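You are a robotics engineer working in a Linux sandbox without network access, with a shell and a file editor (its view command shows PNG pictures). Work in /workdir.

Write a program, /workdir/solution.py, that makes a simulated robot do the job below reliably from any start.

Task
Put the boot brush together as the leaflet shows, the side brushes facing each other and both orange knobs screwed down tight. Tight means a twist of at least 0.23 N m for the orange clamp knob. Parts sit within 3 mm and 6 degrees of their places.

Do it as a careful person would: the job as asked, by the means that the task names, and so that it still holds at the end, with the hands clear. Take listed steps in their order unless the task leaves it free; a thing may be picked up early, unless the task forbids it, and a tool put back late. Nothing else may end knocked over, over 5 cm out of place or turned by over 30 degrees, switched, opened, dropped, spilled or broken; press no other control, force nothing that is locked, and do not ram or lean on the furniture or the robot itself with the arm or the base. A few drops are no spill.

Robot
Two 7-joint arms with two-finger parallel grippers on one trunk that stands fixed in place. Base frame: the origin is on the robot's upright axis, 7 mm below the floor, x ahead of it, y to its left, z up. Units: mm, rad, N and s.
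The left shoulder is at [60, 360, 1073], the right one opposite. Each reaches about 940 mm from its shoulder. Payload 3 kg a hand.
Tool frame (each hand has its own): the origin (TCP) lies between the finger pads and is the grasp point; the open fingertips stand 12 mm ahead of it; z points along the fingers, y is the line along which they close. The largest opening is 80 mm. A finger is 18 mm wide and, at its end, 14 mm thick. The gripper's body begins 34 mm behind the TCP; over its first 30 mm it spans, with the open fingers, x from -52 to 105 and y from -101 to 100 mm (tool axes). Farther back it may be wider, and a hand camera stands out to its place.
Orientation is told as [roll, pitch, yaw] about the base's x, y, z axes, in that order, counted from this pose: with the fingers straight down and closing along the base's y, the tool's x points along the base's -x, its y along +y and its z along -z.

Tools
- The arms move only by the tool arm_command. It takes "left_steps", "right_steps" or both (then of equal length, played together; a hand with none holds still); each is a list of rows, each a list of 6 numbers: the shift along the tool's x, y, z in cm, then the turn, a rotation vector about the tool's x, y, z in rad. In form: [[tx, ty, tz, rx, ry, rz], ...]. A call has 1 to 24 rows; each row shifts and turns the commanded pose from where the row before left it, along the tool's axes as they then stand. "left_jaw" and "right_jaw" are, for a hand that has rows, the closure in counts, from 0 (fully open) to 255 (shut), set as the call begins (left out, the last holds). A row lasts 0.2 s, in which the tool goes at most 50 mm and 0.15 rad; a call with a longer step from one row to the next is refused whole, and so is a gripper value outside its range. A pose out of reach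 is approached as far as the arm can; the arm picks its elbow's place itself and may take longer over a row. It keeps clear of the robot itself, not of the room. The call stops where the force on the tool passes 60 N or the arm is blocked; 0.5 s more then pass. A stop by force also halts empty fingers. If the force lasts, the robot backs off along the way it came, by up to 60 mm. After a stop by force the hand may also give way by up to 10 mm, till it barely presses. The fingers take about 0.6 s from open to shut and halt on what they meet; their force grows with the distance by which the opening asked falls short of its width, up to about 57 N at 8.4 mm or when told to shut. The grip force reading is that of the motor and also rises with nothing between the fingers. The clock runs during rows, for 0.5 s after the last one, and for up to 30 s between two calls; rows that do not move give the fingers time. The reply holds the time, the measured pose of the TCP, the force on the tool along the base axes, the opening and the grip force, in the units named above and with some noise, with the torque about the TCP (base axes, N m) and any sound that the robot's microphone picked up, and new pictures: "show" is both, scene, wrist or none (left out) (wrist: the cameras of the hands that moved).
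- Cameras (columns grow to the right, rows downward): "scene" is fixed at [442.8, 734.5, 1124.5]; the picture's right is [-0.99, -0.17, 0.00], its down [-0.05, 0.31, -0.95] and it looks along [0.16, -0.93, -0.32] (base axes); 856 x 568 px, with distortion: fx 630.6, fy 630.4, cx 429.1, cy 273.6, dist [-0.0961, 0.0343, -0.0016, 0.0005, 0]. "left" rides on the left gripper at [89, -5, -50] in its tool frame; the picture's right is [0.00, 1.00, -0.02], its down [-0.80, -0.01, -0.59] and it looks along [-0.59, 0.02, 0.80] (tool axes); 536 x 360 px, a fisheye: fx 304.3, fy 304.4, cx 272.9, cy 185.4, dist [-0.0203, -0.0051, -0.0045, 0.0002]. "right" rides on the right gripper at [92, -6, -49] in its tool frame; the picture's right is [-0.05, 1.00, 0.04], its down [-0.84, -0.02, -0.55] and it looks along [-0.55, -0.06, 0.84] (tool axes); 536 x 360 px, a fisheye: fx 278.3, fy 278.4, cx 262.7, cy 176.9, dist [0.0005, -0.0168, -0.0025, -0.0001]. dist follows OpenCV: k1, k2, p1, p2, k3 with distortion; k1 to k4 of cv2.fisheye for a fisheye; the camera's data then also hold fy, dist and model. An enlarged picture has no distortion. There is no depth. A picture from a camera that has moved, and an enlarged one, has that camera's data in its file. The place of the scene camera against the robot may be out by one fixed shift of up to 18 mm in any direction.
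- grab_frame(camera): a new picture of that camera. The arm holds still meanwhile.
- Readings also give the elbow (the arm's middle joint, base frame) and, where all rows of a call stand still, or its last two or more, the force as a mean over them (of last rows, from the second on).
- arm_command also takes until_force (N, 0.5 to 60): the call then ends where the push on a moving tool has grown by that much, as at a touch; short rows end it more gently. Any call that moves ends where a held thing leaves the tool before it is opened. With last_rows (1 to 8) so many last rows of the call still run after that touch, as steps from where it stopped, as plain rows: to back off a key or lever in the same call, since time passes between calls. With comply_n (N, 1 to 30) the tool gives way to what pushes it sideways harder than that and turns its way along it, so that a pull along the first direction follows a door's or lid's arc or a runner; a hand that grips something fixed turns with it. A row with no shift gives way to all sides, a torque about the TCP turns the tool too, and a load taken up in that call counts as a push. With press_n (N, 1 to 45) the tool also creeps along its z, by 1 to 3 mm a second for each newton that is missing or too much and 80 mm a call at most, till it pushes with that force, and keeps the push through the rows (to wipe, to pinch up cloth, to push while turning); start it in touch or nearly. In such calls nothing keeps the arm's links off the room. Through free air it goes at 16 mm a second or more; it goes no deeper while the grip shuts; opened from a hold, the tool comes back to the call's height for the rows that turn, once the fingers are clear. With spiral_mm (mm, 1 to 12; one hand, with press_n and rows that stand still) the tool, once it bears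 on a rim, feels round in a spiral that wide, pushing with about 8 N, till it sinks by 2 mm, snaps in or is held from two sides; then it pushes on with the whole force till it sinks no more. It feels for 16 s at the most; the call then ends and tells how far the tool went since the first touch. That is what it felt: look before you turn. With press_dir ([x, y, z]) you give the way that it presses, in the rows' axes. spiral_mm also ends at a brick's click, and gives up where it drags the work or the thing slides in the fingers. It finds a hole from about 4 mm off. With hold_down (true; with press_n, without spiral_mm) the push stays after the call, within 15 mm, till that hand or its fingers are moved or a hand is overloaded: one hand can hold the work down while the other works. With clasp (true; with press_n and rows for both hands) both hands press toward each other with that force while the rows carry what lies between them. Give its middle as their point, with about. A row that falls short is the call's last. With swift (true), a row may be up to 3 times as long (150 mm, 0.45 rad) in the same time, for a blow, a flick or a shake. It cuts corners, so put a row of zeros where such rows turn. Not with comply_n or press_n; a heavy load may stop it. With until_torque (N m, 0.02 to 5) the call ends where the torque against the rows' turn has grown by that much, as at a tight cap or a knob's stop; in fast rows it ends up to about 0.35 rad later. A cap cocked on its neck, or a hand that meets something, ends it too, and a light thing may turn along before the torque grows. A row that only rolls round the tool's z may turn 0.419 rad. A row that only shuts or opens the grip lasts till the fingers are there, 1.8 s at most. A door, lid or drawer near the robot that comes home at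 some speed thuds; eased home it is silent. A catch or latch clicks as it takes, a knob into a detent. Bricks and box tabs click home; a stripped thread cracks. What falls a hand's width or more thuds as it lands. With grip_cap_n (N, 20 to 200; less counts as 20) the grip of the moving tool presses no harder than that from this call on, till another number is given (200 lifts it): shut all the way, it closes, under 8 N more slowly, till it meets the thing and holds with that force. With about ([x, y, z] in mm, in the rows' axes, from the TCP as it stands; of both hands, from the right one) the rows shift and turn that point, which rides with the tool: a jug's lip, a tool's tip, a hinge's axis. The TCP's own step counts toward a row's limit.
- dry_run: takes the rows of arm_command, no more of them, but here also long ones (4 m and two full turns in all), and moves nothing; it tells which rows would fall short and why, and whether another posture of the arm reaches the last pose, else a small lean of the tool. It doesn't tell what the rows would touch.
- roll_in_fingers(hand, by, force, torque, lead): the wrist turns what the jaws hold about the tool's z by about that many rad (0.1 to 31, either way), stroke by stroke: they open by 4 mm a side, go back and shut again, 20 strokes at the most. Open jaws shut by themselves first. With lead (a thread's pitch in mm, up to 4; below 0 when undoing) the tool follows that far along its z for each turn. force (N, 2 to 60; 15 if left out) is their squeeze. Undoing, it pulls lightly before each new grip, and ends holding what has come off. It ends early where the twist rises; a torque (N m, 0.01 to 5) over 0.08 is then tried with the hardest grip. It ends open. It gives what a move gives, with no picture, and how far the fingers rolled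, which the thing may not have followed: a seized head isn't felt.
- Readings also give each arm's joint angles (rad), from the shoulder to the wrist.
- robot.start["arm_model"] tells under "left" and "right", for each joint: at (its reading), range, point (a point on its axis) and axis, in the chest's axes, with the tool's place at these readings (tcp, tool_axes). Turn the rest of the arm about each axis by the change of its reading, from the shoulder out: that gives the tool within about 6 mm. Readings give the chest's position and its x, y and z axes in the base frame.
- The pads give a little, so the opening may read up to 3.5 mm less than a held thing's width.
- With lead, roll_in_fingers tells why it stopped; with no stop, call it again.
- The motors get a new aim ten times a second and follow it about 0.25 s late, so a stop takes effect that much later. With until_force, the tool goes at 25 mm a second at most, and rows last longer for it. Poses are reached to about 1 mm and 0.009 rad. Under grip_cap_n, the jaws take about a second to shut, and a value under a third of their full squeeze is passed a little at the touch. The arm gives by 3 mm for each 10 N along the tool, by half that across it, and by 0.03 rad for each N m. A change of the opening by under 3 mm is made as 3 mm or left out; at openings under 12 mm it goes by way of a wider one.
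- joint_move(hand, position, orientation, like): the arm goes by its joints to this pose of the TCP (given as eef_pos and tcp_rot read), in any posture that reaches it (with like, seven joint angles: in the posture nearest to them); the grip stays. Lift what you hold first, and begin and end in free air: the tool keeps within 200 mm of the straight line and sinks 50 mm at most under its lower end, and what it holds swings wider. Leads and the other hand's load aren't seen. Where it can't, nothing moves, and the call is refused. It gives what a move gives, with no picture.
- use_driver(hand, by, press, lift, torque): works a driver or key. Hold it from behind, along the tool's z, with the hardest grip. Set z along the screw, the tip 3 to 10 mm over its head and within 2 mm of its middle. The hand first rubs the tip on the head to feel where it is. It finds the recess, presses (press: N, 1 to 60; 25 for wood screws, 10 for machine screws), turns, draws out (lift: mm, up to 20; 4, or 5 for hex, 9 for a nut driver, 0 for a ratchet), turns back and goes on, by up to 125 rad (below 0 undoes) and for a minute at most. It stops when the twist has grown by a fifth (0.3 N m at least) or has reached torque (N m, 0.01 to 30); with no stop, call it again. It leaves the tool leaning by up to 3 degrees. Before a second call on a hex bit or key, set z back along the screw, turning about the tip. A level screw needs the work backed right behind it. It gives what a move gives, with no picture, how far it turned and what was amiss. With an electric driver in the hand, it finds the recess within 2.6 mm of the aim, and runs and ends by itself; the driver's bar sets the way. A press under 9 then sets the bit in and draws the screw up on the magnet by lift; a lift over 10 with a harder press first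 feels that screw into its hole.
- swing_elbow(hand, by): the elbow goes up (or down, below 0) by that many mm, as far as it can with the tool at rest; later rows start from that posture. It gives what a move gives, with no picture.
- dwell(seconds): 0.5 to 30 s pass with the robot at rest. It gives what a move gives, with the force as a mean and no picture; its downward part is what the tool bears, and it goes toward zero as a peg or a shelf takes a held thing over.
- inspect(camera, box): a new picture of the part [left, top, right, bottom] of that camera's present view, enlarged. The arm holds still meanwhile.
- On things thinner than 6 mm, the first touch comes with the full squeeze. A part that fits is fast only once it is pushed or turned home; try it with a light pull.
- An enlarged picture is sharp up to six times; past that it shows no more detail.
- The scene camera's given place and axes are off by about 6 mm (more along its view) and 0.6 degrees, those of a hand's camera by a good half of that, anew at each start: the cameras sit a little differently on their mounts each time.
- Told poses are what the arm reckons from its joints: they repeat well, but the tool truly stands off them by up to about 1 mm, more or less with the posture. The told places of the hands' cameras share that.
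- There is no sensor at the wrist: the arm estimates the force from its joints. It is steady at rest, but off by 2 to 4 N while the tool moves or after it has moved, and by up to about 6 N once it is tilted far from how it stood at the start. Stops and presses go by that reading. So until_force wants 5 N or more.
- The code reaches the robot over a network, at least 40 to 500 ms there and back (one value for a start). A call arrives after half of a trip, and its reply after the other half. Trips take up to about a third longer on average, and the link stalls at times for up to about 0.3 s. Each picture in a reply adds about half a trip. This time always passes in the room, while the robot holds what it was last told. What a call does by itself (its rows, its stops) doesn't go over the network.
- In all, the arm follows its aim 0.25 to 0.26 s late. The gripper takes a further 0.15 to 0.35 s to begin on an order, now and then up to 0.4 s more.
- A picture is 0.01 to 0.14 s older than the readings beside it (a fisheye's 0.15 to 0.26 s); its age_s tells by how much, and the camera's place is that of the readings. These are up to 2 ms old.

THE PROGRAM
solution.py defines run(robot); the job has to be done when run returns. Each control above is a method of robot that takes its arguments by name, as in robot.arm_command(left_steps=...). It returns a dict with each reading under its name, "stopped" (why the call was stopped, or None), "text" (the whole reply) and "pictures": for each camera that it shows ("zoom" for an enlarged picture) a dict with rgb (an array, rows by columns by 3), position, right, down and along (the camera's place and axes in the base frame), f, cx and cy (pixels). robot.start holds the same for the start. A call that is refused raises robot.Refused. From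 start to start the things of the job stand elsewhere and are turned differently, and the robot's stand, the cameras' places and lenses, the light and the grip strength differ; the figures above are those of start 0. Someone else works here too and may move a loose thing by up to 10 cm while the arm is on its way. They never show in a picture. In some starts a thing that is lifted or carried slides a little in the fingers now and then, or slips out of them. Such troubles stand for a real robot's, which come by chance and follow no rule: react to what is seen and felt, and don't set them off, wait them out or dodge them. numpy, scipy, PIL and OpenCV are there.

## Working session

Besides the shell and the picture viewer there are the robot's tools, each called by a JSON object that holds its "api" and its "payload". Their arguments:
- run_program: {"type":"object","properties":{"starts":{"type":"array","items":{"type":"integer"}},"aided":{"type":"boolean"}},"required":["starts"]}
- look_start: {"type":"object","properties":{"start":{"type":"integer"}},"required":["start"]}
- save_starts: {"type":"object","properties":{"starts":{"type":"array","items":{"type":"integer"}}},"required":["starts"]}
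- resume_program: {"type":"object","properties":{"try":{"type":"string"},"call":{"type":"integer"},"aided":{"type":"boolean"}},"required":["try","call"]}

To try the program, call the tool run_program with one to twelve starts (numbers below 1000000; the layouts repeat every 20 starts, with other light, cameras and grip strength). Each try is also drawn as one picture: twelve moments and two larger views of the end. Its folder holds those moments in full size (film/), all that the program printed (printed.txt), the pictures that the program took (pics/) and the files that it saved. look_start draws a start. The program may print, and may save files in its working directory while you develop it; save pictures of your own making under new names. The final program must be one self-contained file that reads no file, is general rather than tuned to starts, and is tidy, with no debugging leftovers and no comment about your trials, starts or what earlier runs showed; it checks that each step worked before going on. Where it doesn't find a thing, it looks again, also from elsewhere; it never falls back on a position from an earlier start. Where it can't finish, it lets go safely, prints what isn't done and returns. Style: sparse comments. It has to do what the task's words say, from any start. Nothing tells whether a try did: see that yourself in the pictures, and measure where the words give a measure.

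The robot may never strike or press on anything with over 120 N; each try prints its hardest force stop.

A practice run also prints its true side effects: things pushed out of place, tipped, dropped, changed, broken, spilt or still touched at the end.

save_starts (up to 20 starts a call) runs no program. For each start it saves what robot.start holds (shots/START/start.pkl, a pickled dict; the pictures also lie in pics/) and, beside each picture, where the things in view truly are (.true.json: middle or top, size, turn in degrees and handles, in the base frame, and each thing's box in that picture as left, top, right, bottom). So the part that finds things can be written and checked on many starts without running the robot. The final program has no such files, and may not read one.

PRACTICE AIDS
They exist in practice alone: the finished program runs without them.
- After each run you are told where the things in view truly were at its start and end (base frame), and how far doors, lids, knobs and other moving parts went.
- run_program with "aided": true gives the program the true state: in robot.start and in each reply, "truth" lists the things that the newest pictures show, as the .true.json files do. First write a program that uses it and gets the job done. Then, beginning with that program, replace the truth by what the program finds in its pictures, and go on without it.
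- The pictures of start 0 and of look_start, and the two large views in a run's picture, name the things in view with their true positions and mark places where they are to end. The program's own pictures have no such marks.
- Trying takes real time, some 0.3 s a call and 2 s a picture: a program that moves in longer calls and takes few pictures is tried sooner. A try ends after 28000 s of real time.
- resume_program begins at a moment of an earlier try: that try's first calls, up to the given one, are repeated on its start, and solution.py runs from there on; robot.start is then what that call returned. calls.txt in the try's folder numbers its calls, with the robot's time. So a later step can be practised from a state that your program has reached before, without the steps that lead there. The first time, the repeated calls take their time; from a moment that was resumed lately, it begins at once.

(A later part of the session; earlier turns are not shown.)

```bash
cd /workdir && cat build.sh && wc -l src/* && cat src/g_plan.py
```

```text
#!/bin/bash
cd /workdir; cat src/[a-z]_*.py > solution.py
[ "$1" = dev ] && cat dev.py $2 >> solution.py
python3 -m py_compile solution.py
  108 src/a_base.py
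  191 src/b_shapes.py
  237 src/c_vision.py
  255 src/d_colour.py
  120 src/e_arm.py
  300 src/f_bench.py
  194 src/g_plan.py
  359 src/h_job.py
 1764 total
# ---------------------------------------------------------------- choosing grasps

# How far under its top an upright part is gripped, and the height of its foot when it first meets its seat.
GRIP_DEPTH = {"tread brush": 18.5, "riser": 6.0, "side brush": 12.0, "knob": 1.0}
ENTRY = {"tread brush": RIM, "riser": STUD, "side brush": STUD, "knob": STUD}
PALM = 31.0


class Grasp:
    def __init__(self, arm, part, pose, width, cost=0.0):
        self.arm, self.part, self.pose, self.width, self.cost = arm, part, pose, width, cost
        self.grip = inverse(pose) @ part.pose
        self.opening = min(80.0, width + 7 + 50 * abs(self.grip[1, :3] @ part.top))

    @property
    def square(self):
        return self.grip[2, 2] < -0.995

    def holding(self, part):
        """The tool's pose when the part is there."""
        return part.pose @ inverse(self.grip)


class Move:
    """A grasp and where it puts the part: into a seat, or on the table, maybe to tip over with that face on top."""

    def __init__(self, grasp, target, seat=None, face=None):
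        self.grasp, self.target, self.seat, self.face = grasp, target, seat, face


def lowest_on(seated, grip, table):
    """The tool's pose when it has put the part into its seat as far as the posts let it."""
    pose = seated.pose @ inverse(grip)
    if seated.kind == "riser":
        return at_height(pose, max(pose[2, 3], table + STUD * seated.scale - PALM + 25 * norm(pose[:2, 2])))
    return pose


class Planner:
    def __init__(self, bench):
        self.bench, self.mishaps = bench, []

    def grasps(self, part, plain=False):
        """Ways to take the part that are in reach and touch nothing else, best first."""
        points, own = self.bench.points(part), part.surface()
        points = points[np.linalg.norm(points - part.centre, axis=1) < 340]
        top = part.pose[:3, :3] @ part.top
        depth = (GRIP_DEPTH[part.kind] if part.upright else 10) * part.scale
        centre = part.centre + top * (part.extent(top) - part.centre @ top - depth)
        pitches = (0, 0.25, -0.25, 0.5, -0.5) + (() if part.upright else (0.7, -0.7, 0.85, -0.85))
        found = []
        for across in part.faces[np.abs(part.faces @ part.top) < 0.1] @ part.pose[:3, :3].T:
            along = np.cross(top, across)
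            length, width = (part.extent(way) + part.extent(-way) for way in (along, across))
            shifts = [s for s in (0, 15, -15, 30, -30, 45, -45) if abs(s) < max(1, length / 2 - 15)]
            variants = list(itertools.product(shifts, pitches, (0, 0.15, -0.15))) if width < 70 else []
            for shift, pitch, roll in variants[:1] if plain else variants:
                pose = frame(centre, np.c_[along, across, -top]) @ nudge([shift, 0, 0, 0, pitch, 0])
                pose = pose @ nudge([0, 0, 0, roll, 0, 0])
                lift = max(0, self.bench.table + 2.5 - hand_foot(pose, Grasp(None, part, pose, width).opening + 12))
                cost = 0.2 * abs(shift) - 0.08 * shift + 16 * abs(pitch) + 60 * abs(roll)
                ways = [Grasp(arm, part, raised(pose, lift), width, cost) for arm in self.bench.arms]
                found += [g for g in ways if lift < depth + 5 and g.arm.reaches(g.pose) and self.rate(g, points)
                          and clearance(hand_boxes(pose, width)[6:], own) > 2]
        return sorted(found, key=lambda grasp: grasp.cost)

    def rate(self, grasp, points):
        """Adds what speaks against the grasp to its cost, and tells whether there is room for it."""
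        arm, pose = grasp.arm, grasp.pose
        room = hand_clearance(pose, grasp.opening, points)
        grasp.opening = min(80.0, grasp.opening + np.clip(room, 0, 12))
        way = inverse(arm.pose) @ pose
        grasp.cost += (max(0, 12 - room) + 0.2 * max(0, 15 - arm.spare_reach(pose)) - arm.sign * pose[1, 3] / 100
                       + min(3, norm((pose - arm.pose)[:2, 3]) / 20) + norm(rotvec(way)))
        grasp.cost += 8 * sum(arm is old.arm and norm((pose - old.pose) * [60, 60, 60, 1]) < 14 for old in self.mishaps)
        return room > 1

    def direct(self, grasps, seats):
        """The best grasp from which the part can go straight into one of the seats."""
        best, least, base = None, np.inf, self.bench.base
        for grasp in grasps:
            if not grasp.square or grasp.cost >= least:
                continue
            points = self.bench.points(grasp.part)
            for seat in [seat for seat in seats if seat.holds(base, grasp.part)] or seats:
                for seated in seat.parts(base):
                    pose = lowest_on(seated, grasp.grip, self.bench.table)
                    if not grasp.arm.reaches(pose):
                        continue
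                    room = hand_clearance(pose, grasp.width + 5, points)
                    cost = grasp.cost + max(0, 3 - room) + 0.2 * max(0, 25 - grasp.arm.spare_reach(pose))
                    if seat.kind == "knob":
                        cost += WRIST_RANGE - grasp.arm.wrist_turn(pose)
                    if room > -1 and cost < least:
                        best, least = Move(grasp, seated, seat), cost
        return best

    def free_places(self, part, turns, margin=24, without=None):
        """Bare places on the table for the part, nearest first."""
        inner = ndimage.binary_erosion(self.bench.room.top, iterations=int(margin / CELL) - 2)
        points = self.bench.points(without)
        turned = [part.turned(UP * turn) for turn in turns]
        spots = grid((400, -360), (760, 360), 24)
        for spot in spots[np.argsort(np.linalg.norm(spots - part.centre[:2], axis=1))]:
            for moved in (way.resting(*spot, self.bench.table) for way in turned):
                if inner[cell_of(np.concatenate(moved.corners()))].all() and clearance(moved.boxes(), points) > margin:
                    yield moved

    def can_set_down(self, grasp, moved):
        pose, width = grasp.holding(moved), grasp.width + 16
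        return (grasp.arm.reaches(pose) and hand_foot(pose, width) > self.bench.table + 1
                and hand_clearance(pose, width, self.bench.points(grasp.part)) > 8)

    def relay(self, part, grasps, seats):
        """A move to a place on the table from where the part can go on to a seat."""
        chosen = [g for arm in self.bench.arms for g in [g for g in grasps if g.arm is arm][:4]]
        for moved in self.free_places(part.levelled(), np.array([0, 1, -1, 2, -2, 4]) * np.pi / 4) if chosen else ():
            grasp = min((g for g in chosen if self.can_set_down(g, moved)), key=lambda g: g.cost, default=None)
            if grasp and (not seats or self.direct(self.grasps(moved, plain=True), seats)):
                return Move(grasp, moved)
        return None

    def tipping(self, grasp, face):
        """The part turned as far toward having that face on top as the hand can follow it, and what that costs."""
        part, table = grasp.part, self.bench.table
        level, back = part.levelled(face), unit(swing(UP, part.pose[:3, :3] @ face))
        ways = []
        for short in np.arange(0, 1.05, 0.06):
            tipped = level.turned(back * short).resting(*part.centre[:2], table)
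            drop = max(0, table + 2.5 - hand_foot(grasp.holding(tipped), grasp.width + 16))
            if drop < 12 and lean_of(grasp.holding(tipped)) < 0.9:
                ways.append((grasp.cost + 100 * short + 1.5 * drop + 3 * (tipped.centre[2] - table), tipped, drop))
        return min(ways, key=lambda way: way[0], default=None)

    def turn_over(self, part, grasps):
        """A move that lets the part go on an edge, so that it tips a quarter turn nearer to upright."""
        faces = part.faces[np.abs(part.faces @ part.top) < 0.1]
        worth = np.abs(faces[:, 2]) if part.kind in REVERSIBLE else faces[:, 2]
        flush = [grasp for grasp in grasps if abs(grasp.grip[1, :3] @ part.top) < 0.05]
        ways = [(self.tipping(grasp, face), grasp, face) for grasp in flush[:150]
                for face in faces[worth > worth.max() - 0.1]]
        ways = sorted((way for way in ways if way[0]), key=lambda way: way[0][0])
        for ((_, tipped, drop), grasp, face), margin in itertools.product(ways[:8], (40, 20)):
            for moved in self.free_places(tipped, np.array([0, 1, -1, 2, -2, 3, -3, 4]) * np.pi / 4, margin, part):
                moved = moved.at(raised(moved.pose, drop))
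                if self.can_set_down(grasp, moved):
                    return Move(grasp, moved, face=face)
        return None

    def next_move(self, parts, seats):
        """Serves the seats, beginning with any part that lies on the base, and clears away neighbours if need be."""
        parts = [part for part in parts if clearance(self.bench.base.boxes(), part.surface()) < 2] or parts
        grasps = {part: self.grasps(part) for part in parts}
        easy = [grasp for ways in grasps.values() for grasp in ways if grasp.cost < ways[0].cost + 8]
        move = self.direct(sorted(easy, key=lambda grasp: grasp.cost), seats)
        for part, ways in grasps.items():
            if part.upright:
                move = move or self.relay(part, ways, seats) or self.direct(ways, seats)
        for part, ways in grasps.items():
            if not part.upright:
                move = move or self.turn_over(part, ways)
        for part in parts:
            for other in sorted(self.bench.loose, key=lambda p: norm(p.centre - part.centre))[1:4]:
                if clearance(part.boxes(), other.surface()) < 22:
                    move = move or self.relay(other, self.grasps(other), [])
        if not move:
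            raise Failed(f"no way to take the {parts[0].kind}")
        return move

    def post_reach(self, base):
        """Spare reach of the better arm at the worse post."""
        tips = apply(base.pose, np.array([[POST_X, 0, STUD], [-POST_X, 0, STUD]]) * base.scale)
        return min(max(arm.spare_reach(tool_pose(tip)) for arm in self.bench.arms if arm.sign * tip[1] > -150)
                   for tip in tips)

    def base_move(self):
        """A grasp on a post and the shortest slide of the base that brings both posts within reach."""
        base = self.bench.base
        points, moves = self.bench.points(base), []
        for shift in sorted(grid((-44, -44, 0), (44, 44, 0), 4), key=norm):
            moved = base.at(frame(shift) @ base.pose)
            if norm(shift) < 45 and self.post_reach(moved) > 4 and clearance(moved.boxes(), points) > 4:
                moves.append(moved)
        if not moves:
            raise Failed("a post is out of reach")
        moved = max(moves, key=lambda move: min(self.post_reach(move), 14))
        for x, quarter, arm in itertools.product((POST_X, -POST_X), (0, 2, 1, 3), self.bench.arms):
            pose = base.pose @ tool_pose(np.array([x, 0, SHOULDER - 10]) * base.scale, quarter * np.pi / 2)
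            grasp = Grasp(arm, base, pose, 13 * base.scale)
            if arm.reaches(pose) and self.rate(grasp, points) and self.can_set_down(grasp, moved):
                return Move(grasp, moved)
        raise Failed("a post is out of reach")
```

```bash
cd /workdir && cat src/h_job.py
```

```text
# ---------------------------------------------------------------- screwing a knob down

THREAD_PITCH = 1.25
KNOB_GRIP = 18.5
WRIST_GIVE = 0.03


class Screw:
    """Turns a knob down its stud stroke by stroke; the knob is in the fingers to begin with."""

    def __init__(self, arm, seat_height):
        self.arm, self.seat_height, self.width = arm, seat_height, arm.width
        self.axis = arm.held.pose @ frame(axes=DOWN)
        self.height, self.lag = (arm.pose @ self.axis)[2, 3], 0.0
        arm.held = None

    def turn(self, angle, step, **options):
        """Turns about the knob's axis, the tightening way; tells whether it was stopped."""
        arm, count = self.arm, int(np.ceil(abs(angle) / step))
        poses = [self.axis @ flat(0, 0, 0, a) @ inverse(self.axis) for a in np.linspace(0, angle, count + 1)]
        before = arm.wrist_turn(arm.pose)
        stopped = arm.command(np.round(rows_through(poses), 6).tolist(), **options)
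        turned = before - arm.wrist_turn(arm.pose)
        self.height -= max(turned, 0) * THREAD_PITCH / (2 * np.pi)
        self.lag += angle - turned
        return stopped

    def twist(self):
        """The torque on the knob; how far the wrist lags behind its aim backs the noisy reading."""
        return 0.6 * (self.lag - 0.003) / WRIST_GIVE + 0.4 * self.arm.twist

    def stroke(self, angle, step, press):
        """Tells whether the knob grew stiff on the way."""
        angle = min(angle, 23.9 * step, self.arm.wrist_turn(self.arm.pose) + WRIST_RANGE)
        return self.turn(angle, step, press_n=press, press_dir=self.axis[:3, 2].tolist(), until_torque=0.33)

    def regrip(self):
        """Lets go of the knob, winds the wrist back by whole flats and takes it again."""
        arm = self.arm
        arm.ease()
        arm.jaw(self.width + 14)
        knob = arm.aim @ self.axis
        arm.go(tool_pose((*knob[:2, 3], max(self.height, self.seat_height) + KNOB_GRIP), lean_and_yaw(arm.aim)[1]), 3)
        self.axis = np.eye(4)
        flats = int((WRIST_RANGE - arm.wrist_turn(arm.pose)) / (np.pi / 4))
        if flats:
            self.turn(-flats * np.pi / 4, 0.4)
        arm.jaw(0)
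        self.lag = 0.0
        if abs(arm.width - self.width) > 3.5:
            raise Failed("the knob came off its stud")

    def tighten(self):
        """Turns on in small steps, pressing the base down so that it does not turn along."""
        self.arm.press(32)
        twists, tight = [], False
        while len(twists) < 8 and not tight:
            self.turn(0.1, 0.05, press_n=32 + len(twists))
            twists.append(self.twist())
            tight = any(sum(twists[-count:]) / count > least for count, least in ((2, 0.46), (3, 0.37), (5, 0.31)))
            if len(twists) > 3 and np.mean(twists[-3:]) < 0.15:
                break
        self.arm.ease()
        return tight

    def run(self):
        self.arm.jaw(0)
        stiff = self.stroke(np.pi, 0.14, 6)
        for _ in range(80):
            left = self.height - self.seat_height
            if left < -5:
                break
            if stiff or self.arm.wrist_turn(self.arm.pose) < 0.5 - WRIST_RANGE:
                self.regrip()
            if stiff and self.tighten():
                return
            if left > 2.5:
                stiff = self.stroke(2 * np.pi, 0.4, 8)
            else:
                stiff = self.stroke(1.0, 0.12, 26) or self.twist() > 0.2
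        raise Failed("the knob did not get tight")


# ---------------------------------------------------------------- the job

MOST_SETBACKS = 25


class Job:
    def __init__(self, robot):
        self.bench = Bench(robot)
        self.planner = Planner(self.bench)
        self.grasp, self.setbacks = None, (Failed, robot.Refused)

    def undone(self):
        return [seat.kind for kind in ORDER for seat in self.bench.open_seats(kind)]

    def work(self):
        surveyed, setbacks = False, 0
        for _ in range(70):
            try:
                if not surveyed:
                    self.let_go()
                    self.bench.survey(np.random.default_rng(setbacks).uniform(-40, 20, 2) * (setbacks > 0))
                    surveyed = True
                if not self.undone():
                    return
                self.step(self.undone()[0])
            except self.setbacks as setback:
                print(f"Looking again: {setback}")
                self.planner.mishaps += [self.grasp] if self.grasp else []
                self.grasp, surveyed, setbacks = None, False, setbacks + 1
                if setbacks > MOST_SETBACKS:
                    return

    def step(self, kind):
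        bench = self.bench
        if kind == "riser" and self.planner.post_reach(bench.base) < 4:
            self.slide_base(self.planner.base_move())
            return
        move = self.approach(kind)
        bench.loose.remove(move.grasp.part)
        self.take(move.grasp)
        if move.seat:
            self.fit(move)
        elif move.face is None:
            self.lay(move.grasp.arm, move.target)
        else:
            self.tip_over(move)

    def plan(self, kind, parts=()):
        parts = [part for part in parts if part.kind == kind] or self.bench.lying(kind)
        if not parts:
            raise Failed(f"no {kind} in sight")
        return self.planner.next_move(parts, self.bench.open_seats(kind))

    def approach(self, kind):
        """Hovers over the next part to take, and plans again from a close look at it."""
        bench, move = self.bench, self.plan(kind)
        for _ in range(4):
            grasp, arm, part = move.grasp, move.grasp.arm, move.grasp.part
            self.grasp = grasp
            bench.make_way(arm)
            arm.jaw(grasp.opening)
            bench.travel(arm, backed_off(grasp.pose, max(45, bench.table + 80 - grasp.pose[2, 3])))
            fit = bench.recheck(part, [arm.look()])
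            if fit.visible and fit.support < (0.6 if part.foot < bench.table + 4 else 0.3):
                bench.loose.remove(part)
                raise Failed(f"the {part.kind} is not where it was")
            part.pose = fit.part.pose
            move = self.plan(kind, [part])
            way = inverse(grasp.pose) @ move.grasp.pose
            if move.grasp.arm is arm and move.grasp.part is part and norm(way[:3, 3]) < 20 and norm(rotvec(way)) < 0.5:
                return move
        raise Failed(f"no steady view of the {kind}")

    def take(self, grasp):
        self.grasp, arm = grasp, grasp.arm
        arm.jaw(grasp.opening)
        arm.go(backed_off(grasp.pose, arm.aim[2, 3] - grasp.pose[2, 3]), guard=12)
        arm.go(grasp.pose, guard=10)
        short = (inverse(arm.pose) @ grasp.pose)[:3, 3] * [1, 0, 1]
        arm.grip()
        if not 0.78 * grasp.width < arm.width < grasp.width + 3:
            raise Failed(f"the fingers did not close on the {grasp.part.kind}")
        arm.held = grasp.part.at(frame(short) @ grasp.grip)

    def release(self, arm):
        """Opens as far as there is room and backs away upward."""
        room = clearance(hand_boxes(arm.pose, arm.width + 5)[:6], self.bench.points())
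        arm.held = None
        arm.jaw(arm.width + 5 + np.clip(2 * room - 2, 0, 11))
        clear = backed_off(arm.aim, 30)
        arm.go(clear if arm.reaches(clear) else raised(arm.aim, 30), 8)
        arm.go(at_height(arm.aim, max(arm.aim[2, 3], self.bench.table + 160)), 25)

    def lower(self, arm, target):
        """Brings the held part down on the table."""
        goal = target.pose @ inverse(arm.held.pose)
        self.bench.travel(arm, raised(goal, 40))
        if not arm.move(raised(goal, 15), guard=8):
            arm.move(raised(goal, -1.5), 1.5, guard=6)
        if arm.pose[2, 3] > goal[2, 3] + 20:
            raise Failed("something is in the way on the table")

    def lay(self, arm, target):
        self.lower(arm, target)
        self.release(arm)
        self.bench.loose.append(target)

    def tip_over(self, move):
        """Opens with the part on its edge and helps it over with the trailing finger."""
        arm, target = move.grasp.arm, move.target
        onward = -unit(target.pose[:3, :3] @ move.face * [1, 1, 0])
        self.lower(arm, target)
        arm.held = None
        for _ in range(3):
            arm.jaw(arm.width + 6)
            arm.move(frame(onward * 8 + UP) @ arm.aim, 3, guard=10)
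        self.release(arm)
        tipped = target.levelled(move.face).resting(*(target.centre + 8 * onward)[:2], self.bench.table)
        if not self.bench.examine(tipped):
            raise Failed(f"the {target.kind} is not where it was put")

    def slide_base(self, move):
        bench, grasp, arm = self.bench, move.grasp, move.grasp.arm
        bench.make_way(arm)
        arm.jaw(grasp.opening)
        bench.travel(arm, raised(grasp.pose, 60))
        if not bench.track_base([arm.look()]):
            raise Failed("the base is not where it was")
        grasp.pose = grasp.holding(bench.base)
        self.take(grasp)
        arm.held = None
        arm.jaw(0)
        arm.go(grasp.holding(move.target), guard=25)
        bench.base = move.target
        arm.jaw(30)
        self.release(arm)
        if not bench.track_base([bench.look_at(arm, bench.base.centre, 0)], 12):
            raise Failed("the base did not follow")

    def let_go(self):
        """Frees the hands, laying down what they hold."""
        for arm in self.bench.arms:
            if arm.held:
                arm.grip()
            if arm.held and arm.width > 8:
                try:
                    self.lay_aside(arm)
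                except self.setbacks as setback:
                    print(f"Letting go where it is: {setback}")
            if arm.held or arm.pose[2, 3] < self.bench.table + 150:
                self.release(arm)

    def lay_aside(self, arm):
        part = arm.load(arm.pose)
        grasp = Grasp(arm, part, arm.pose, arm.width)
        for target in self.planner.free_places(part.levelled(), (0, 0.8, -0.8)):
            if self.planner.can_set_down(grasp, target):
                return self.lay(arm, target)
        raise Failed("no free place on the table")

    def check_hold(self, arm, view):
        """Measures how the part sits in the fingers."""
        part = arm.load(view.tool)
        fit = refit(part, [view], (6, 1, 10, 0, 0, 0), (10, 1, 10, 0, 0.25, 0), axes=view.tool[:3, :3])
        if fit.visible and fit.support < 0.35:
            raise Failed(f"the {part.kind} has shifted in the fingers")
        arm.held = part.at(inverse(view.tool) @ fit.part.pose)
        return fit.part

    def line_up(self, arm, seat, target):
        """Holds the part just over its seat, going by views that show both."""
        bench = self.bench
        foot = bench.table + ENTRY[seat.kind] * target.scale + 18
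        bench.travel(arm, at_height(target.pose, foot) @ inverse(arm.held.pose))
        for _ in range(4):
            view = arm.look()
            load = self.check_hold(arm, view).boxes(2)
            if not any(bench.track_base([view], reach, load) for reach in (1.5, 8)):
                raise Failed("the base is not where it was")
            target = seat.nearest(bench.base, target.pose)
            goal = at_height(target.pose, foot) @ inverse(arm.held.pose)
            error = norm((goal - arm.pose)[:2, 3])
            arm.go(goal, guard=12)
            if error < 2:
                break
        return target

    def fit(self, move):
        bench, arm, seat = self.bench, move.grasp.arm, move.seat
        seat.tries += 1
        if seat.kind != "knob" or not seat.holds(bench.base, move.grasp.part):
            self.put_in(arm, seat, move.target)
        if seat.kind == "knob":
            Screw(arm, move.target.pose[2, 3]).run()
        self.release(arm)
        self.check_seat(arm, seat)

    def put_in(self, arm, seat, target):
        for _ in range(3):
            target = self.line_up(arm, seat, target)
            hover = arm.aim[2, 3]
            if seat.kind in BRUSHES:
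                arm.jaw(0)
            if self.start_knob(arm, target) if seat.kind == "knob" else self.insert(arm, target):
                return
            arm.go(at_height(arm.aim, hover), 5)
            self.review_base(arm)
        raise Failed(f"the {seat.kind} did not go into its seat")

    def work_in(self, arm, bottom, enough):
        """Lowers the tool below that height. On a rim it hops about before it slides, which may drag the base."""
        centre = arm.aim
        for hop in range(1, 12):
            arm.move(at_height(arm.aim, bottom), 2, guard=7)
            height = arm.pose[2, 3]
            if height < enough and tilt_of(inverse(centre) @ arm.pose) < 0.015:
                return True
            shift = rot(UP * 2.4 * hop) @ [0.5 + 0.6 * np.sqrt(hop), 0, 0]
            arm.go(at_height(arm.aim, height + 2.5))
            arm.go(at_height(frame(shift) @ centre @ flat(0, 0, 0, 0.009 * np.sin(4 * hop)), height + 2.5))
        height = arm.press(9, spiral=4)
        arm.go(at_height(arm.aim, height))
        return height < enough

    def insert(self, arm, target):
        """Lowers the part till it bears in its seat; a riser goes as far as the hand can follow it."""
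        depth = lowest_on(target, arm.held.pose, self.bench.table)[2, 3]
        bottom = depth - (0 if target.kind == "riser" else 4)
        return self.work_in(arm, bottom, depth + (2 if target.kind == "tread brush" else 6))

    def start_knob(self, arm, target):
        """Sets the knob on its stud, which has entered when the knob sinks deeper than it does off centre."""
        tip = at_height(target.pose, self.bench.table + STUD * target.scale) @ inverse(arm.held.pose)
        aside = tip @ frame((0, 5, 0))
        arm.move(raised(aside, 6), guard=7)
        if not arm.move(raised(aside, -10), 1.5, guard=6):
            return False
        level = arm.pose[2, 3]
        arm.held = arm.held.at(inverse(at_height(tip, level)) @ tip @ arm.held.pose)
        arm.go(at_height(aside, level + 4))
        arm.go(at_height(tip, level + 4))
        return self.work_in(arm, level - 16, level - 1.5) and arm.pose[2, 3] > level - 8

    def review_base(self, arm, boxes=()):
        """Follows the base in new views from several sides, as the work may have shifted it."""
        bench, turn = self.bench, arm.wrist_turn(arm.pose)
        views = [bench.look(arm)]
        for swivel in (1.3, 2.4):
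            views.append(bench.look_at(arm, bench.base.centre, turn - np.copysign(swivel, turn)))
            loads = [box for view in views if arm.held for box in arm.load(view.tool).boxes(2)]
            if bench.track_base(views[-2:], 15, [*boxes, *loads]):
                return views
        raise Failed("the base is not where it was")

    def check_seat(self, arm, seat):
        bench = self.bench
        views = self.review_base(arm, seat.parts(bench.base)[0].boxes(4))
        if not bench.sits(seat, views):
            raise Failed(f"the {seat.kind} does not sit right")
        bench.mark(seat, True)

    def withdraw(self):
        try:
            self.let_go()
            for arm in self.bench.arms:
                self.bench.park(arm)
        except self.setbacks as setback:
            print(f"The arms are not parked: {setback}")


def run(robot):
    job = Job(robot)
    job.work()
    job.withdraw()
    if job.undone():
        print("Not fitted: " + ", ".join(job.undone()))
```

```bash
cd /workdir && cat src/a_base.py src/b_shapes.py src/e_arm.py
```

```text
"""Assembles the boot brush: tread brushes, risers, side brushes, then the two clamp knobs."""
import itertools

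import cv2
import numpy as np
from scipy import ndimage
from scipy.optimize import least_squares
from scipy.spatial.transform import Rotation

UP = np.array([0.0, 0.0, 1.0])
DOWN = np.diag([-1.0, 1.0, -1.0])
FINGERTIP, SHUT_FINGERTIP = 12.0, 13.4


class Failed(Exception):
    """A step did not work; it may be tried again."""


# ---------------------------------------------------------------- geometry

def norm(v):
    return float(np.linalg.norm(v))


def unit(v):
    return v / (np.linalg.norm(v, axis=-1, keepdims=True) + 1e-12)


def wrap(angle, period=2 * np.pi):
    return (angle + period / 2) % period - period / 2


def rot(vector):
    return cv2.Rodrigues(np.asarray(vector, float))[0]


def rotvec(matrix):
    return Rotation.from_matrix(matrix[:3, :3]).as_rotvec()


def frame(position=(0, 0, 0), axes=np.eye(3)):
    pose = np.eye(4)
    pose[:3, :3], pose[:3, 3] = axes, position
    return pose


def flat(x, y, z, yaw=0.0):
    return frame((x, y, z), rot(UP * yaw))


def inverse(pose):
    return frame(-pose[:3, :3].T @ pose[:3, 3], pose[:3, :3].T)


def apply(pose, points):
    return np.asarray(points, float) @ pose[:3, :3].T + pose[:3, 3]


def raised(pose, height):
    return frame(UP * height) @ pose


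def at_height(pose, z):
    return raised(pose, z - pose[2, 3])


def nudge(step):
    return frame(step[:3], rot(step[3:6]))


def step_of(pose):
    return np.r_[pose[:3, 3], rotvec(pose)]


def yaw_of(pose):
    return np.arctan2(pose[1, 0], pose[0, 0])


def tilt_of(pose):
    return np.arccos(np.clip(pose[2, 2], -1, 1))


def swing(start, end):
    """The shortest turn from one direction to another, as a rotation vector."""
    axis = np.cross(start, end)
    return unit(axis) * np.arctan2(norm(axis), start @ end)


def tool_pose(position, yaw=0.0, pitch=0.0, roll=0.0):
    return frame(position, Rotation.from_euler("xyz", [roll, pitch, yaw]).as_matrix() @ DOWN)


def lean_and_yaw(pose):
    """Splits a tool's orientation into its lean from straight down and its turn about itself."""
    lean = swing(-UP, pose[:3, 2])
    return lean, yaw_of(rot(-lean) @ pose[:3, :3] @ DOWN)


def lean_of(pose):
    return np.pi - tilt_of(pose)


def backed_off(pose, height):
    """The tool's pose drawn up by that height in the plane of its pads."""
    way = UP - pose[2, 1] * pose[:3, 1]
    return frame(way * height / way[2]) @ pose


# ---------------------------------------------------------------- shapes

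class Solid:
    """An upright prism with rounded edges, or a hole of that shape."""

    def __init__(self, material, size, foot=0.0, centre=(0, 0), bevel=0.0, corners=4, fuzz=0.5):
        self.material, self.bevel, self.fuzz = material, bevel, fuzz
        self.hollow = hollow = material == "hole"
        half = np.array(size[:2]) / 2
        self.low, self.high = np.r_[centre - half, foot], np.r_[centre + half, foot + size[2]]
        half = half + (bevel if hollow else -bevel)
        if corners == 4:
            ring = np.array([[1, 1], [-1, 1], [-1, -1], [1, -1]]) * half
        else:
            angles = np.arange(corners) * 2 * np.pi / corners
            ring = np.c_[np.cos(angles), np.sin(angles)] * half
        ring = np.c_[(ring[::-1] if hollow else ring) + centre, np.zeros(corners)]
        bottom, top = ring + UP * (foot + bevel), ring + UP * (self.high[2] - bevel)
        self.corners = np.r_[bottom, top]
        sides = unit(np.cross(ring - np.roll(ring, 1, axis=0), UP))
        self.faces = np.r_[[UP, -UP], sides]
        lines = []
        for i in range(corners):
            lines += [(top[i - 1], top[i], sides[i], UP), (bottom[i - 1], bottom[i], sides[i], -UP)]
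            if not hollow:
                lines.append((bottom[i - 1], top[i - 1], sides[i], sides[i - 1]))
        # One row a sample: point, direction and the normals of the two faces that meet there.
        self.edges = np.array([(a + (b - a) * t, unit(b - a), m, n) for a, b, m, n in lines
                               for t in np.linspace(0, 1, int(norm(b - a) ** 0.65) + 2)[1:-1]])

    def riding(self, place):
        """A copy that rides loosely on the base, so that its edges tell nothing of the base's place."""
        centre = apply(place, (self.low + self.high) / 2)[:2]
        rider = Solid(self.material, self.high - self.low, self.low[2] + place[2, 3], centre, fuzz=3)
        rider.edges = rider.edges[:0]
        return rider


def grid(low, high, spacing):
    axes = [np.linspace(a, b, int(np.ceil((b - a) / spacing)) + 1) for a, b in zip(low, high)]
    return np.stack(np.meshgrid(*axes, indexing="ij"), -1).reshape(-1, len(axes))


def shell(low, high, spacing):
    points = grid(low, high, spacing)
    return points[(np.isclose(points, low) | np.isclose(points, high)).any(1)]


# Proportions of the kit in mm; its true scale is measured at the base.
PLATE, RIM, SHOULDER, STUD = 12.0, 17.0, 84.5, 99.0
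POST_X, POCKET_Y = 95.0, 33.0
SHAPES = {
    "base": [Solid("green", (240, 131.8, PLATE - 3), 3, bevel=1.5),
             Solid("green", (152, 123, RIM - PLATE), PLATE, fuzz=-0.1),
             Solid("hole", (142.3, 46.3, RIM - PLATE), PLATE, (0, POCKET_Y)),
             Solid("hole", (142.3, 46.3, RIM - PLATE), PLATE, (0, -POCKET_Y)),
             Solid("post", (13, 13, STUD - PLATE), PLATE, (POST_X, 0), fuzz=2.5),
             Solid("post", (13, 13, STUD - PLATE), PLATE, (-POST_X, 0), fuzz=2.5)],
    "tread brush": [Solid("wood", (140, 44, 18), bevel=1.5), Solid("straw", (132, 38, 22), 18, fuzz=2.5)],
    "riser": [Solid("black", (30, 44, 43), bevel=1), Solid("hole", (14.8, 14.8, 43), bevel=1)],
    "side brush": [Solid("wood", (30, 120, 32), bevel=1.5), Solid("bristle", (26, 114, 28), 2, (28, 0)),
                   Solid("hole", (14.8, 14.8, 32), bevel=1)],
    "knob": [Solid("orange", (34, 34, 12), 5, corners=8), Solid("collar", (23, 23, 5), corners=12, fuzz=-0.1),
             Solid("hole", (8.8, 8.8, 17), corners=12)],
}
BRUSHES, REVERSIBLE = ("tread brush", "side brush"), ("riser", "side brush")


class Part:
    def __init__(self, kind, pose, scale, riders=()):
        self.kind, self.pose, self.scale, self.riders = kind, pose, scale, list(riders)
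        self.solids = [s for s in SHAPES[kind] if not s.hollow] + self.riders
        self.faces = self.solids[0].faces
        self.low = np.min([s.low for s in self.solids], axis=0) * scale
        self.high = np.max([s.high for s in self.solids], axis=0) * scale

    def at(self, pose, scale=None):
        return Part(self.kind, pose, scale or self.scale, self.riders)

    @property
    def centre(self):
        return apply(self.pose, (self.low + self.high) / 2)

    @property
    def top(self):
        """The normal, in the part's own axes, of the face that lies uppermost."""
        return self.faces[(self.faces @ self.pose[2, :3]).argmax()]

    @property
    def upright(self):
        return self.top[2] > 0.5

    @property
    def foot(self):
        return -self.extent(-UP)

    def boxes(self, margin=0.0):
        return [(self.pose, s.low * self.scale - margin, s.high * self.scale + margin) for s in self.solids]

    def surface(self):
        return np.concatenate([apply(pose, shell(low, high, 8)) for pose, low, high in self.boxes()])

    def corners(self):
        return [apply(self.pose, s.corners * self.scale) for s in self.solids]

    def extent(self, direction):
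        return max((c @ direction).max() + s.bevel * self.scale for c, s in zip(self.corners(), self.solids))

    def resting(self, x, y, z):
        """The part with its middle over x, y and its lowest point at z."""
        return self.at(frame(np.array([x, y, z]) - [*self.centre[:2], self.foot]) @ self.pose)

    def posed(self, centre, axes):
        return self.at(frame(centre, axes) @ frame(-(self.low + self.high) / 2))

    def turned(self, vector):
        return self.posed(self.centre, rot(vector) @ self.pose[:3, :3])

    def levelled(self, top=None):
        return self.turned(swing(self.pose[:3, :3] @ (self.top if top is None else top), UP))

    def lookalikes(self):
        """The poses that share this one's outline, each named the way up that is nearest to upright."""
        parts = [self, self.turned(self.pose[:3, 0] * np.pi / 2)] if self.kind == "riser" else [self]
        return [p.turned(p.pose[:3, 0] * np.pi) if p.kind in REVERSIBLE and p.pose[2, 2] < 0 else p for p in parts]


def hand_boxes(pose, width):
    """Fingertips, finger roots, body, camera and the housing opposite the camera."""
    w = width / 2
    limits = [((-9, w, -9), (9, w + 15, FINGERTIP)), ((-9, -w - 15, -9), (9, -w, FINGERTIP)),
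              ((-10, w + 6, -19), (10, w + 21, -9)), ((-10, -w - 21, -19), (10, -w - 6, -9)),
              ((-11, w + 10, -35), (11, w + 27, -19)), ((-11, -w - 27, -35), (11, -w - 10, -19)),
              ((-24, -102, -60), (24, 102, -34)), ((-32, -103, -110), (32, 103, -60)),
              ((72, -22, -95), (116, 18, -50)), ((-55, -25, -95), (-24, 25, -48))]
    return [(pose, np.array(low, float), np.array(high, float)) for low, high in limits]


def first_hit(eye, points, box, margin=0.0):
    """At what share of the way from the eye to each point the box begins; infinite where it is missed."""
    pose, low, high = box
    back = inverse(pose)
    origin = apply(back, eye)
    rays = apply(back, points) - origin + 1e-9
    a, b = (low - margin - origin) / rays, (high + margin - origin) / rays
    enter, leave = np.minimum(a, b).max(-1), np.maximum(a, b).min(-1)
    return np.where((enter < leave) & (enter > 0), enter, np.inf)


def screened(eye, points, boxes, margin):
    hidden = np.zeros(len(points), bool)
    for box in boxes:
        hidden |= first_hit(eye, points, box, margin) < 1
    return hidden


def box_distance(points, boxes):
    nearest = np.full(len(points), np.inf)
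    for pose, low, high in boxes:
        local = apply(inverse(pose), points)
        beyond = np.maximum(low - local, local - high)
        distance = np.linalg.norm(np.maximum(beyond, 0), axis=1) + np.minimum(beyond.max(1), 0)
        nearest = np.minimum(nearest, distance)
    return nearest


def clearance(boxes, points):
    """The gap, up to 50 mm, between the points and boxes that share one pose."""
    local = apply(inverse(boxes[0][0]), points)
    low, high = np.min([box[1] for box in boxes], axis=0), np.max([box[2] for box in boxes], axis=0)
    near = ((local > low - 50) & (local < high + 50)).all(1)
    return box_distance(points[near], boxes).min(initial=50.0)


# The wrist joint may stand anywhere on a circle behind the hand.
WRIST_BACK, WRIST_OUT, WRIST_RADIUS = 207.0, 88.0, 60.0


def hand_clearance(pose, width, points):
    x, y, z = apply(inverse(pose), points).T
    wrist = np.hypot(np.maximum(np.hypot(x, y) - WRIST_OUT, 0), z + WRIST_BACK) - WRIST_RADIUS
    return wrist.min(initial=clearance(hand_boxes(pose, width), points))


def hand_foot(pose, width):
    """The height of the lowest point of hand and wrist."""
    up = pose[2, :3]
    wrist = -WRIST_BACK * up[2] - WRIST_OUT * norm(up[:2]) - WRIST_RADIUS
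    return pose[2, 3] + min(wrist, *(np.minimum(low * up, high * up).sum() for _, low, high in hand_boxes(pose, width)))


# ---------------------------------------------------------------- arms

STILL = [0.0] * 6
ROW_UNITS = np.array([10, 10, 10, 1, 1, 1])
ARM_GIVE = 0.63
WRIST_RANGE = 2.55


def rows_through(poses):
    return [(step_of(inverse(a) @ b) / ROW_UNITS).tolist() for a, b in zip(poses, poses[1:])]


class Arm:
    def __init__(self, robot, side):
        self.robot, self.side = robot, side
        self.sign = 1 if side == "left" else -1
        self.shoulder = np.array([60.0, 360.0 * self.sign, 1073.0])
        self.camera_error = np.eye(4)
        self.held, self.held_width = None, 0.0
        self.read(robot.start)
        self.aim, self.trust = self.pose, 1
        self.mount = inverse(self.pose) @ self.look().told

    def read(self, reply):
        self.pose = tool_pose(reply[f"{self.side}_eef_pos"], *reply[f"{self.side}_tcp_rot"][::-1])
        self.width = reply[f"{self.side}_grip_width"]
        self.force = np.array(reply[f"{self.side}_ft_force"])
        self.twist = -np.array(reply[f"{self.side}_ft_torque"]) @ self.pose[:3, 2]

    def look(self):
        return View(self.robot.grab_frame(camera=self.side)["pictures"][self.side], self)

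    def heading(self, point):
        return np.arctan2(point[1] - self.shoulder[1], point[0] - self.shoulder[0])

    def easy_yaw(self, point):
        return self.heading(point) - self.sign * np.pi / 4

    def wrist_turn(self, pose):
        """How far the last joint stands from the middle of its range."""
        return wrap(lean_and_yaw(pose)[1] - self.easy_yaw(pose[:3, 3]))

    def spare_reach(self, pose):
        x, y, z = apply(inverse(pose), self.shoulder)
        return 710 - np.hypot(np.hypot(x, y) - WRIST_OUT, z + WRIST_BACK)

    def reaches(self, pose):
        return (0 < self.spare_reach(pose) < 500 and self.sign * pose[1, 3] > -170
                and abs(self.wrist_turn(pose)) < WRIST_RANGE - lean_of(pose))

    def drawn_in(self, pose, margin):
        """The pose, shifted toward the shoulder if it leaves less spare reach than that."""
        inward = unit((self.shoulder - pose[:3, 3]) * [1, 1, 0])
        return frame(inward * max(0, margin - self.spare_reach(pose))) @ pose

    def path(self, start, goal, step):
        """Poses along a straight line, turning the way that the wrist allows."""
        a, b = (np.r_[p[:3, 3], lean_and_yaw(p)[0], self.easy_yaw(p[:3, 3]) + self.wrist_turn(p)]
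                for p in (start, goal))
        count = int(max(norm((b - a)[:3]) / step, norm((b - a)[3:]) / 0.12)) + 2
        return [frame(c[:3], rot(c[3:6]) @ rot(UP * c[6]) @ DOWN) for c in np.linspace(a, b, count)]

    def command(self, rows, **options):
        reply = self.robot.arm_command(**{f"{self.side}_steps": rows}, **options)
        self.read(reply)
        for row in rows:
            self.aim = self.aim @ nudge(row * ROW_UNITS)
        if reply["stopped"]:
            self.aim, self.trust = self.pose, 1
        elif "press_n" in options:
            self.aim, self.trust = at_height(self.aim, self.pose[2, 3] - ARM_GIVE * self.force[2]), 1
        return reply["stopped"]

    def move(self, goal, step=40.0, guard=None):
        """Goes straight to the goal; tells why it stopped short, if it did."""
        rows = rows_through(self.path(self.aim, goal, step)) + [STILL]
        for first in range(0, len(rows), 24):
            stopped = self.command(rows[first:first + 24], **({"until_force": guard} if guard else {}))
            if self.held and self.width < self.held_width - 2:
                raise Failed(f"the {self.held.kind} slipped out of the fingers")
            if stopped:
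                return stopped
            error = step_of(inverse(self.aim) @ self.pose)
            if norm(error[:3]) > 7 + ARM_GIVE * (guard or 0) or norm(error[3:]) > 0.06:
                self.aim, self.trust = self.pose, 1
                raise Failed(f"the {self.side} arm fell short of its goal")
        # The commanded pose is never reported, so it is averaged from the measured ones.
        self.trust = min(self.trust + 1, 4)
        self.aim = self.aim @ nudge(error / self.trust)
        return None

    def go(self, goal, step=40.0, guard=None):
        stopped = self.move(goal, step, guard)
        if stopped:
            raise Failed(stopped)

    def press(self, force, spiral=0):
        """Presses straight down, maybe feeling round for an opening; gives the height reached."""
        options = {"spiral_mm": spiral} if spiral else {}
        self.command([STILL] * 5, press_n=force, press_dir=(-self.aim[2, :3]).tolist(), **options)
        return self.pose[2, 3]

    def jaw(self, width):
        self.command([STILL], **{f"{self.side}_jaw": int(np.clip(255 * (1 - width / 80), 0, 255))})

    def grip(self):
        """Shuts hard to line the part up, then slackens, since a hard grip may shoot a slipping part away."""
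        self.jaw(0)
        self.held_width = self.width
        self.jaw(self.width - 3)

    def ease(self):
        """Takes off the push that a press leaves behind."""
        self.press(1)

    def load(self, pose):
        """The held part with the tool at that pose."""
        return self.held.at(pose @ self.held.pose)
```

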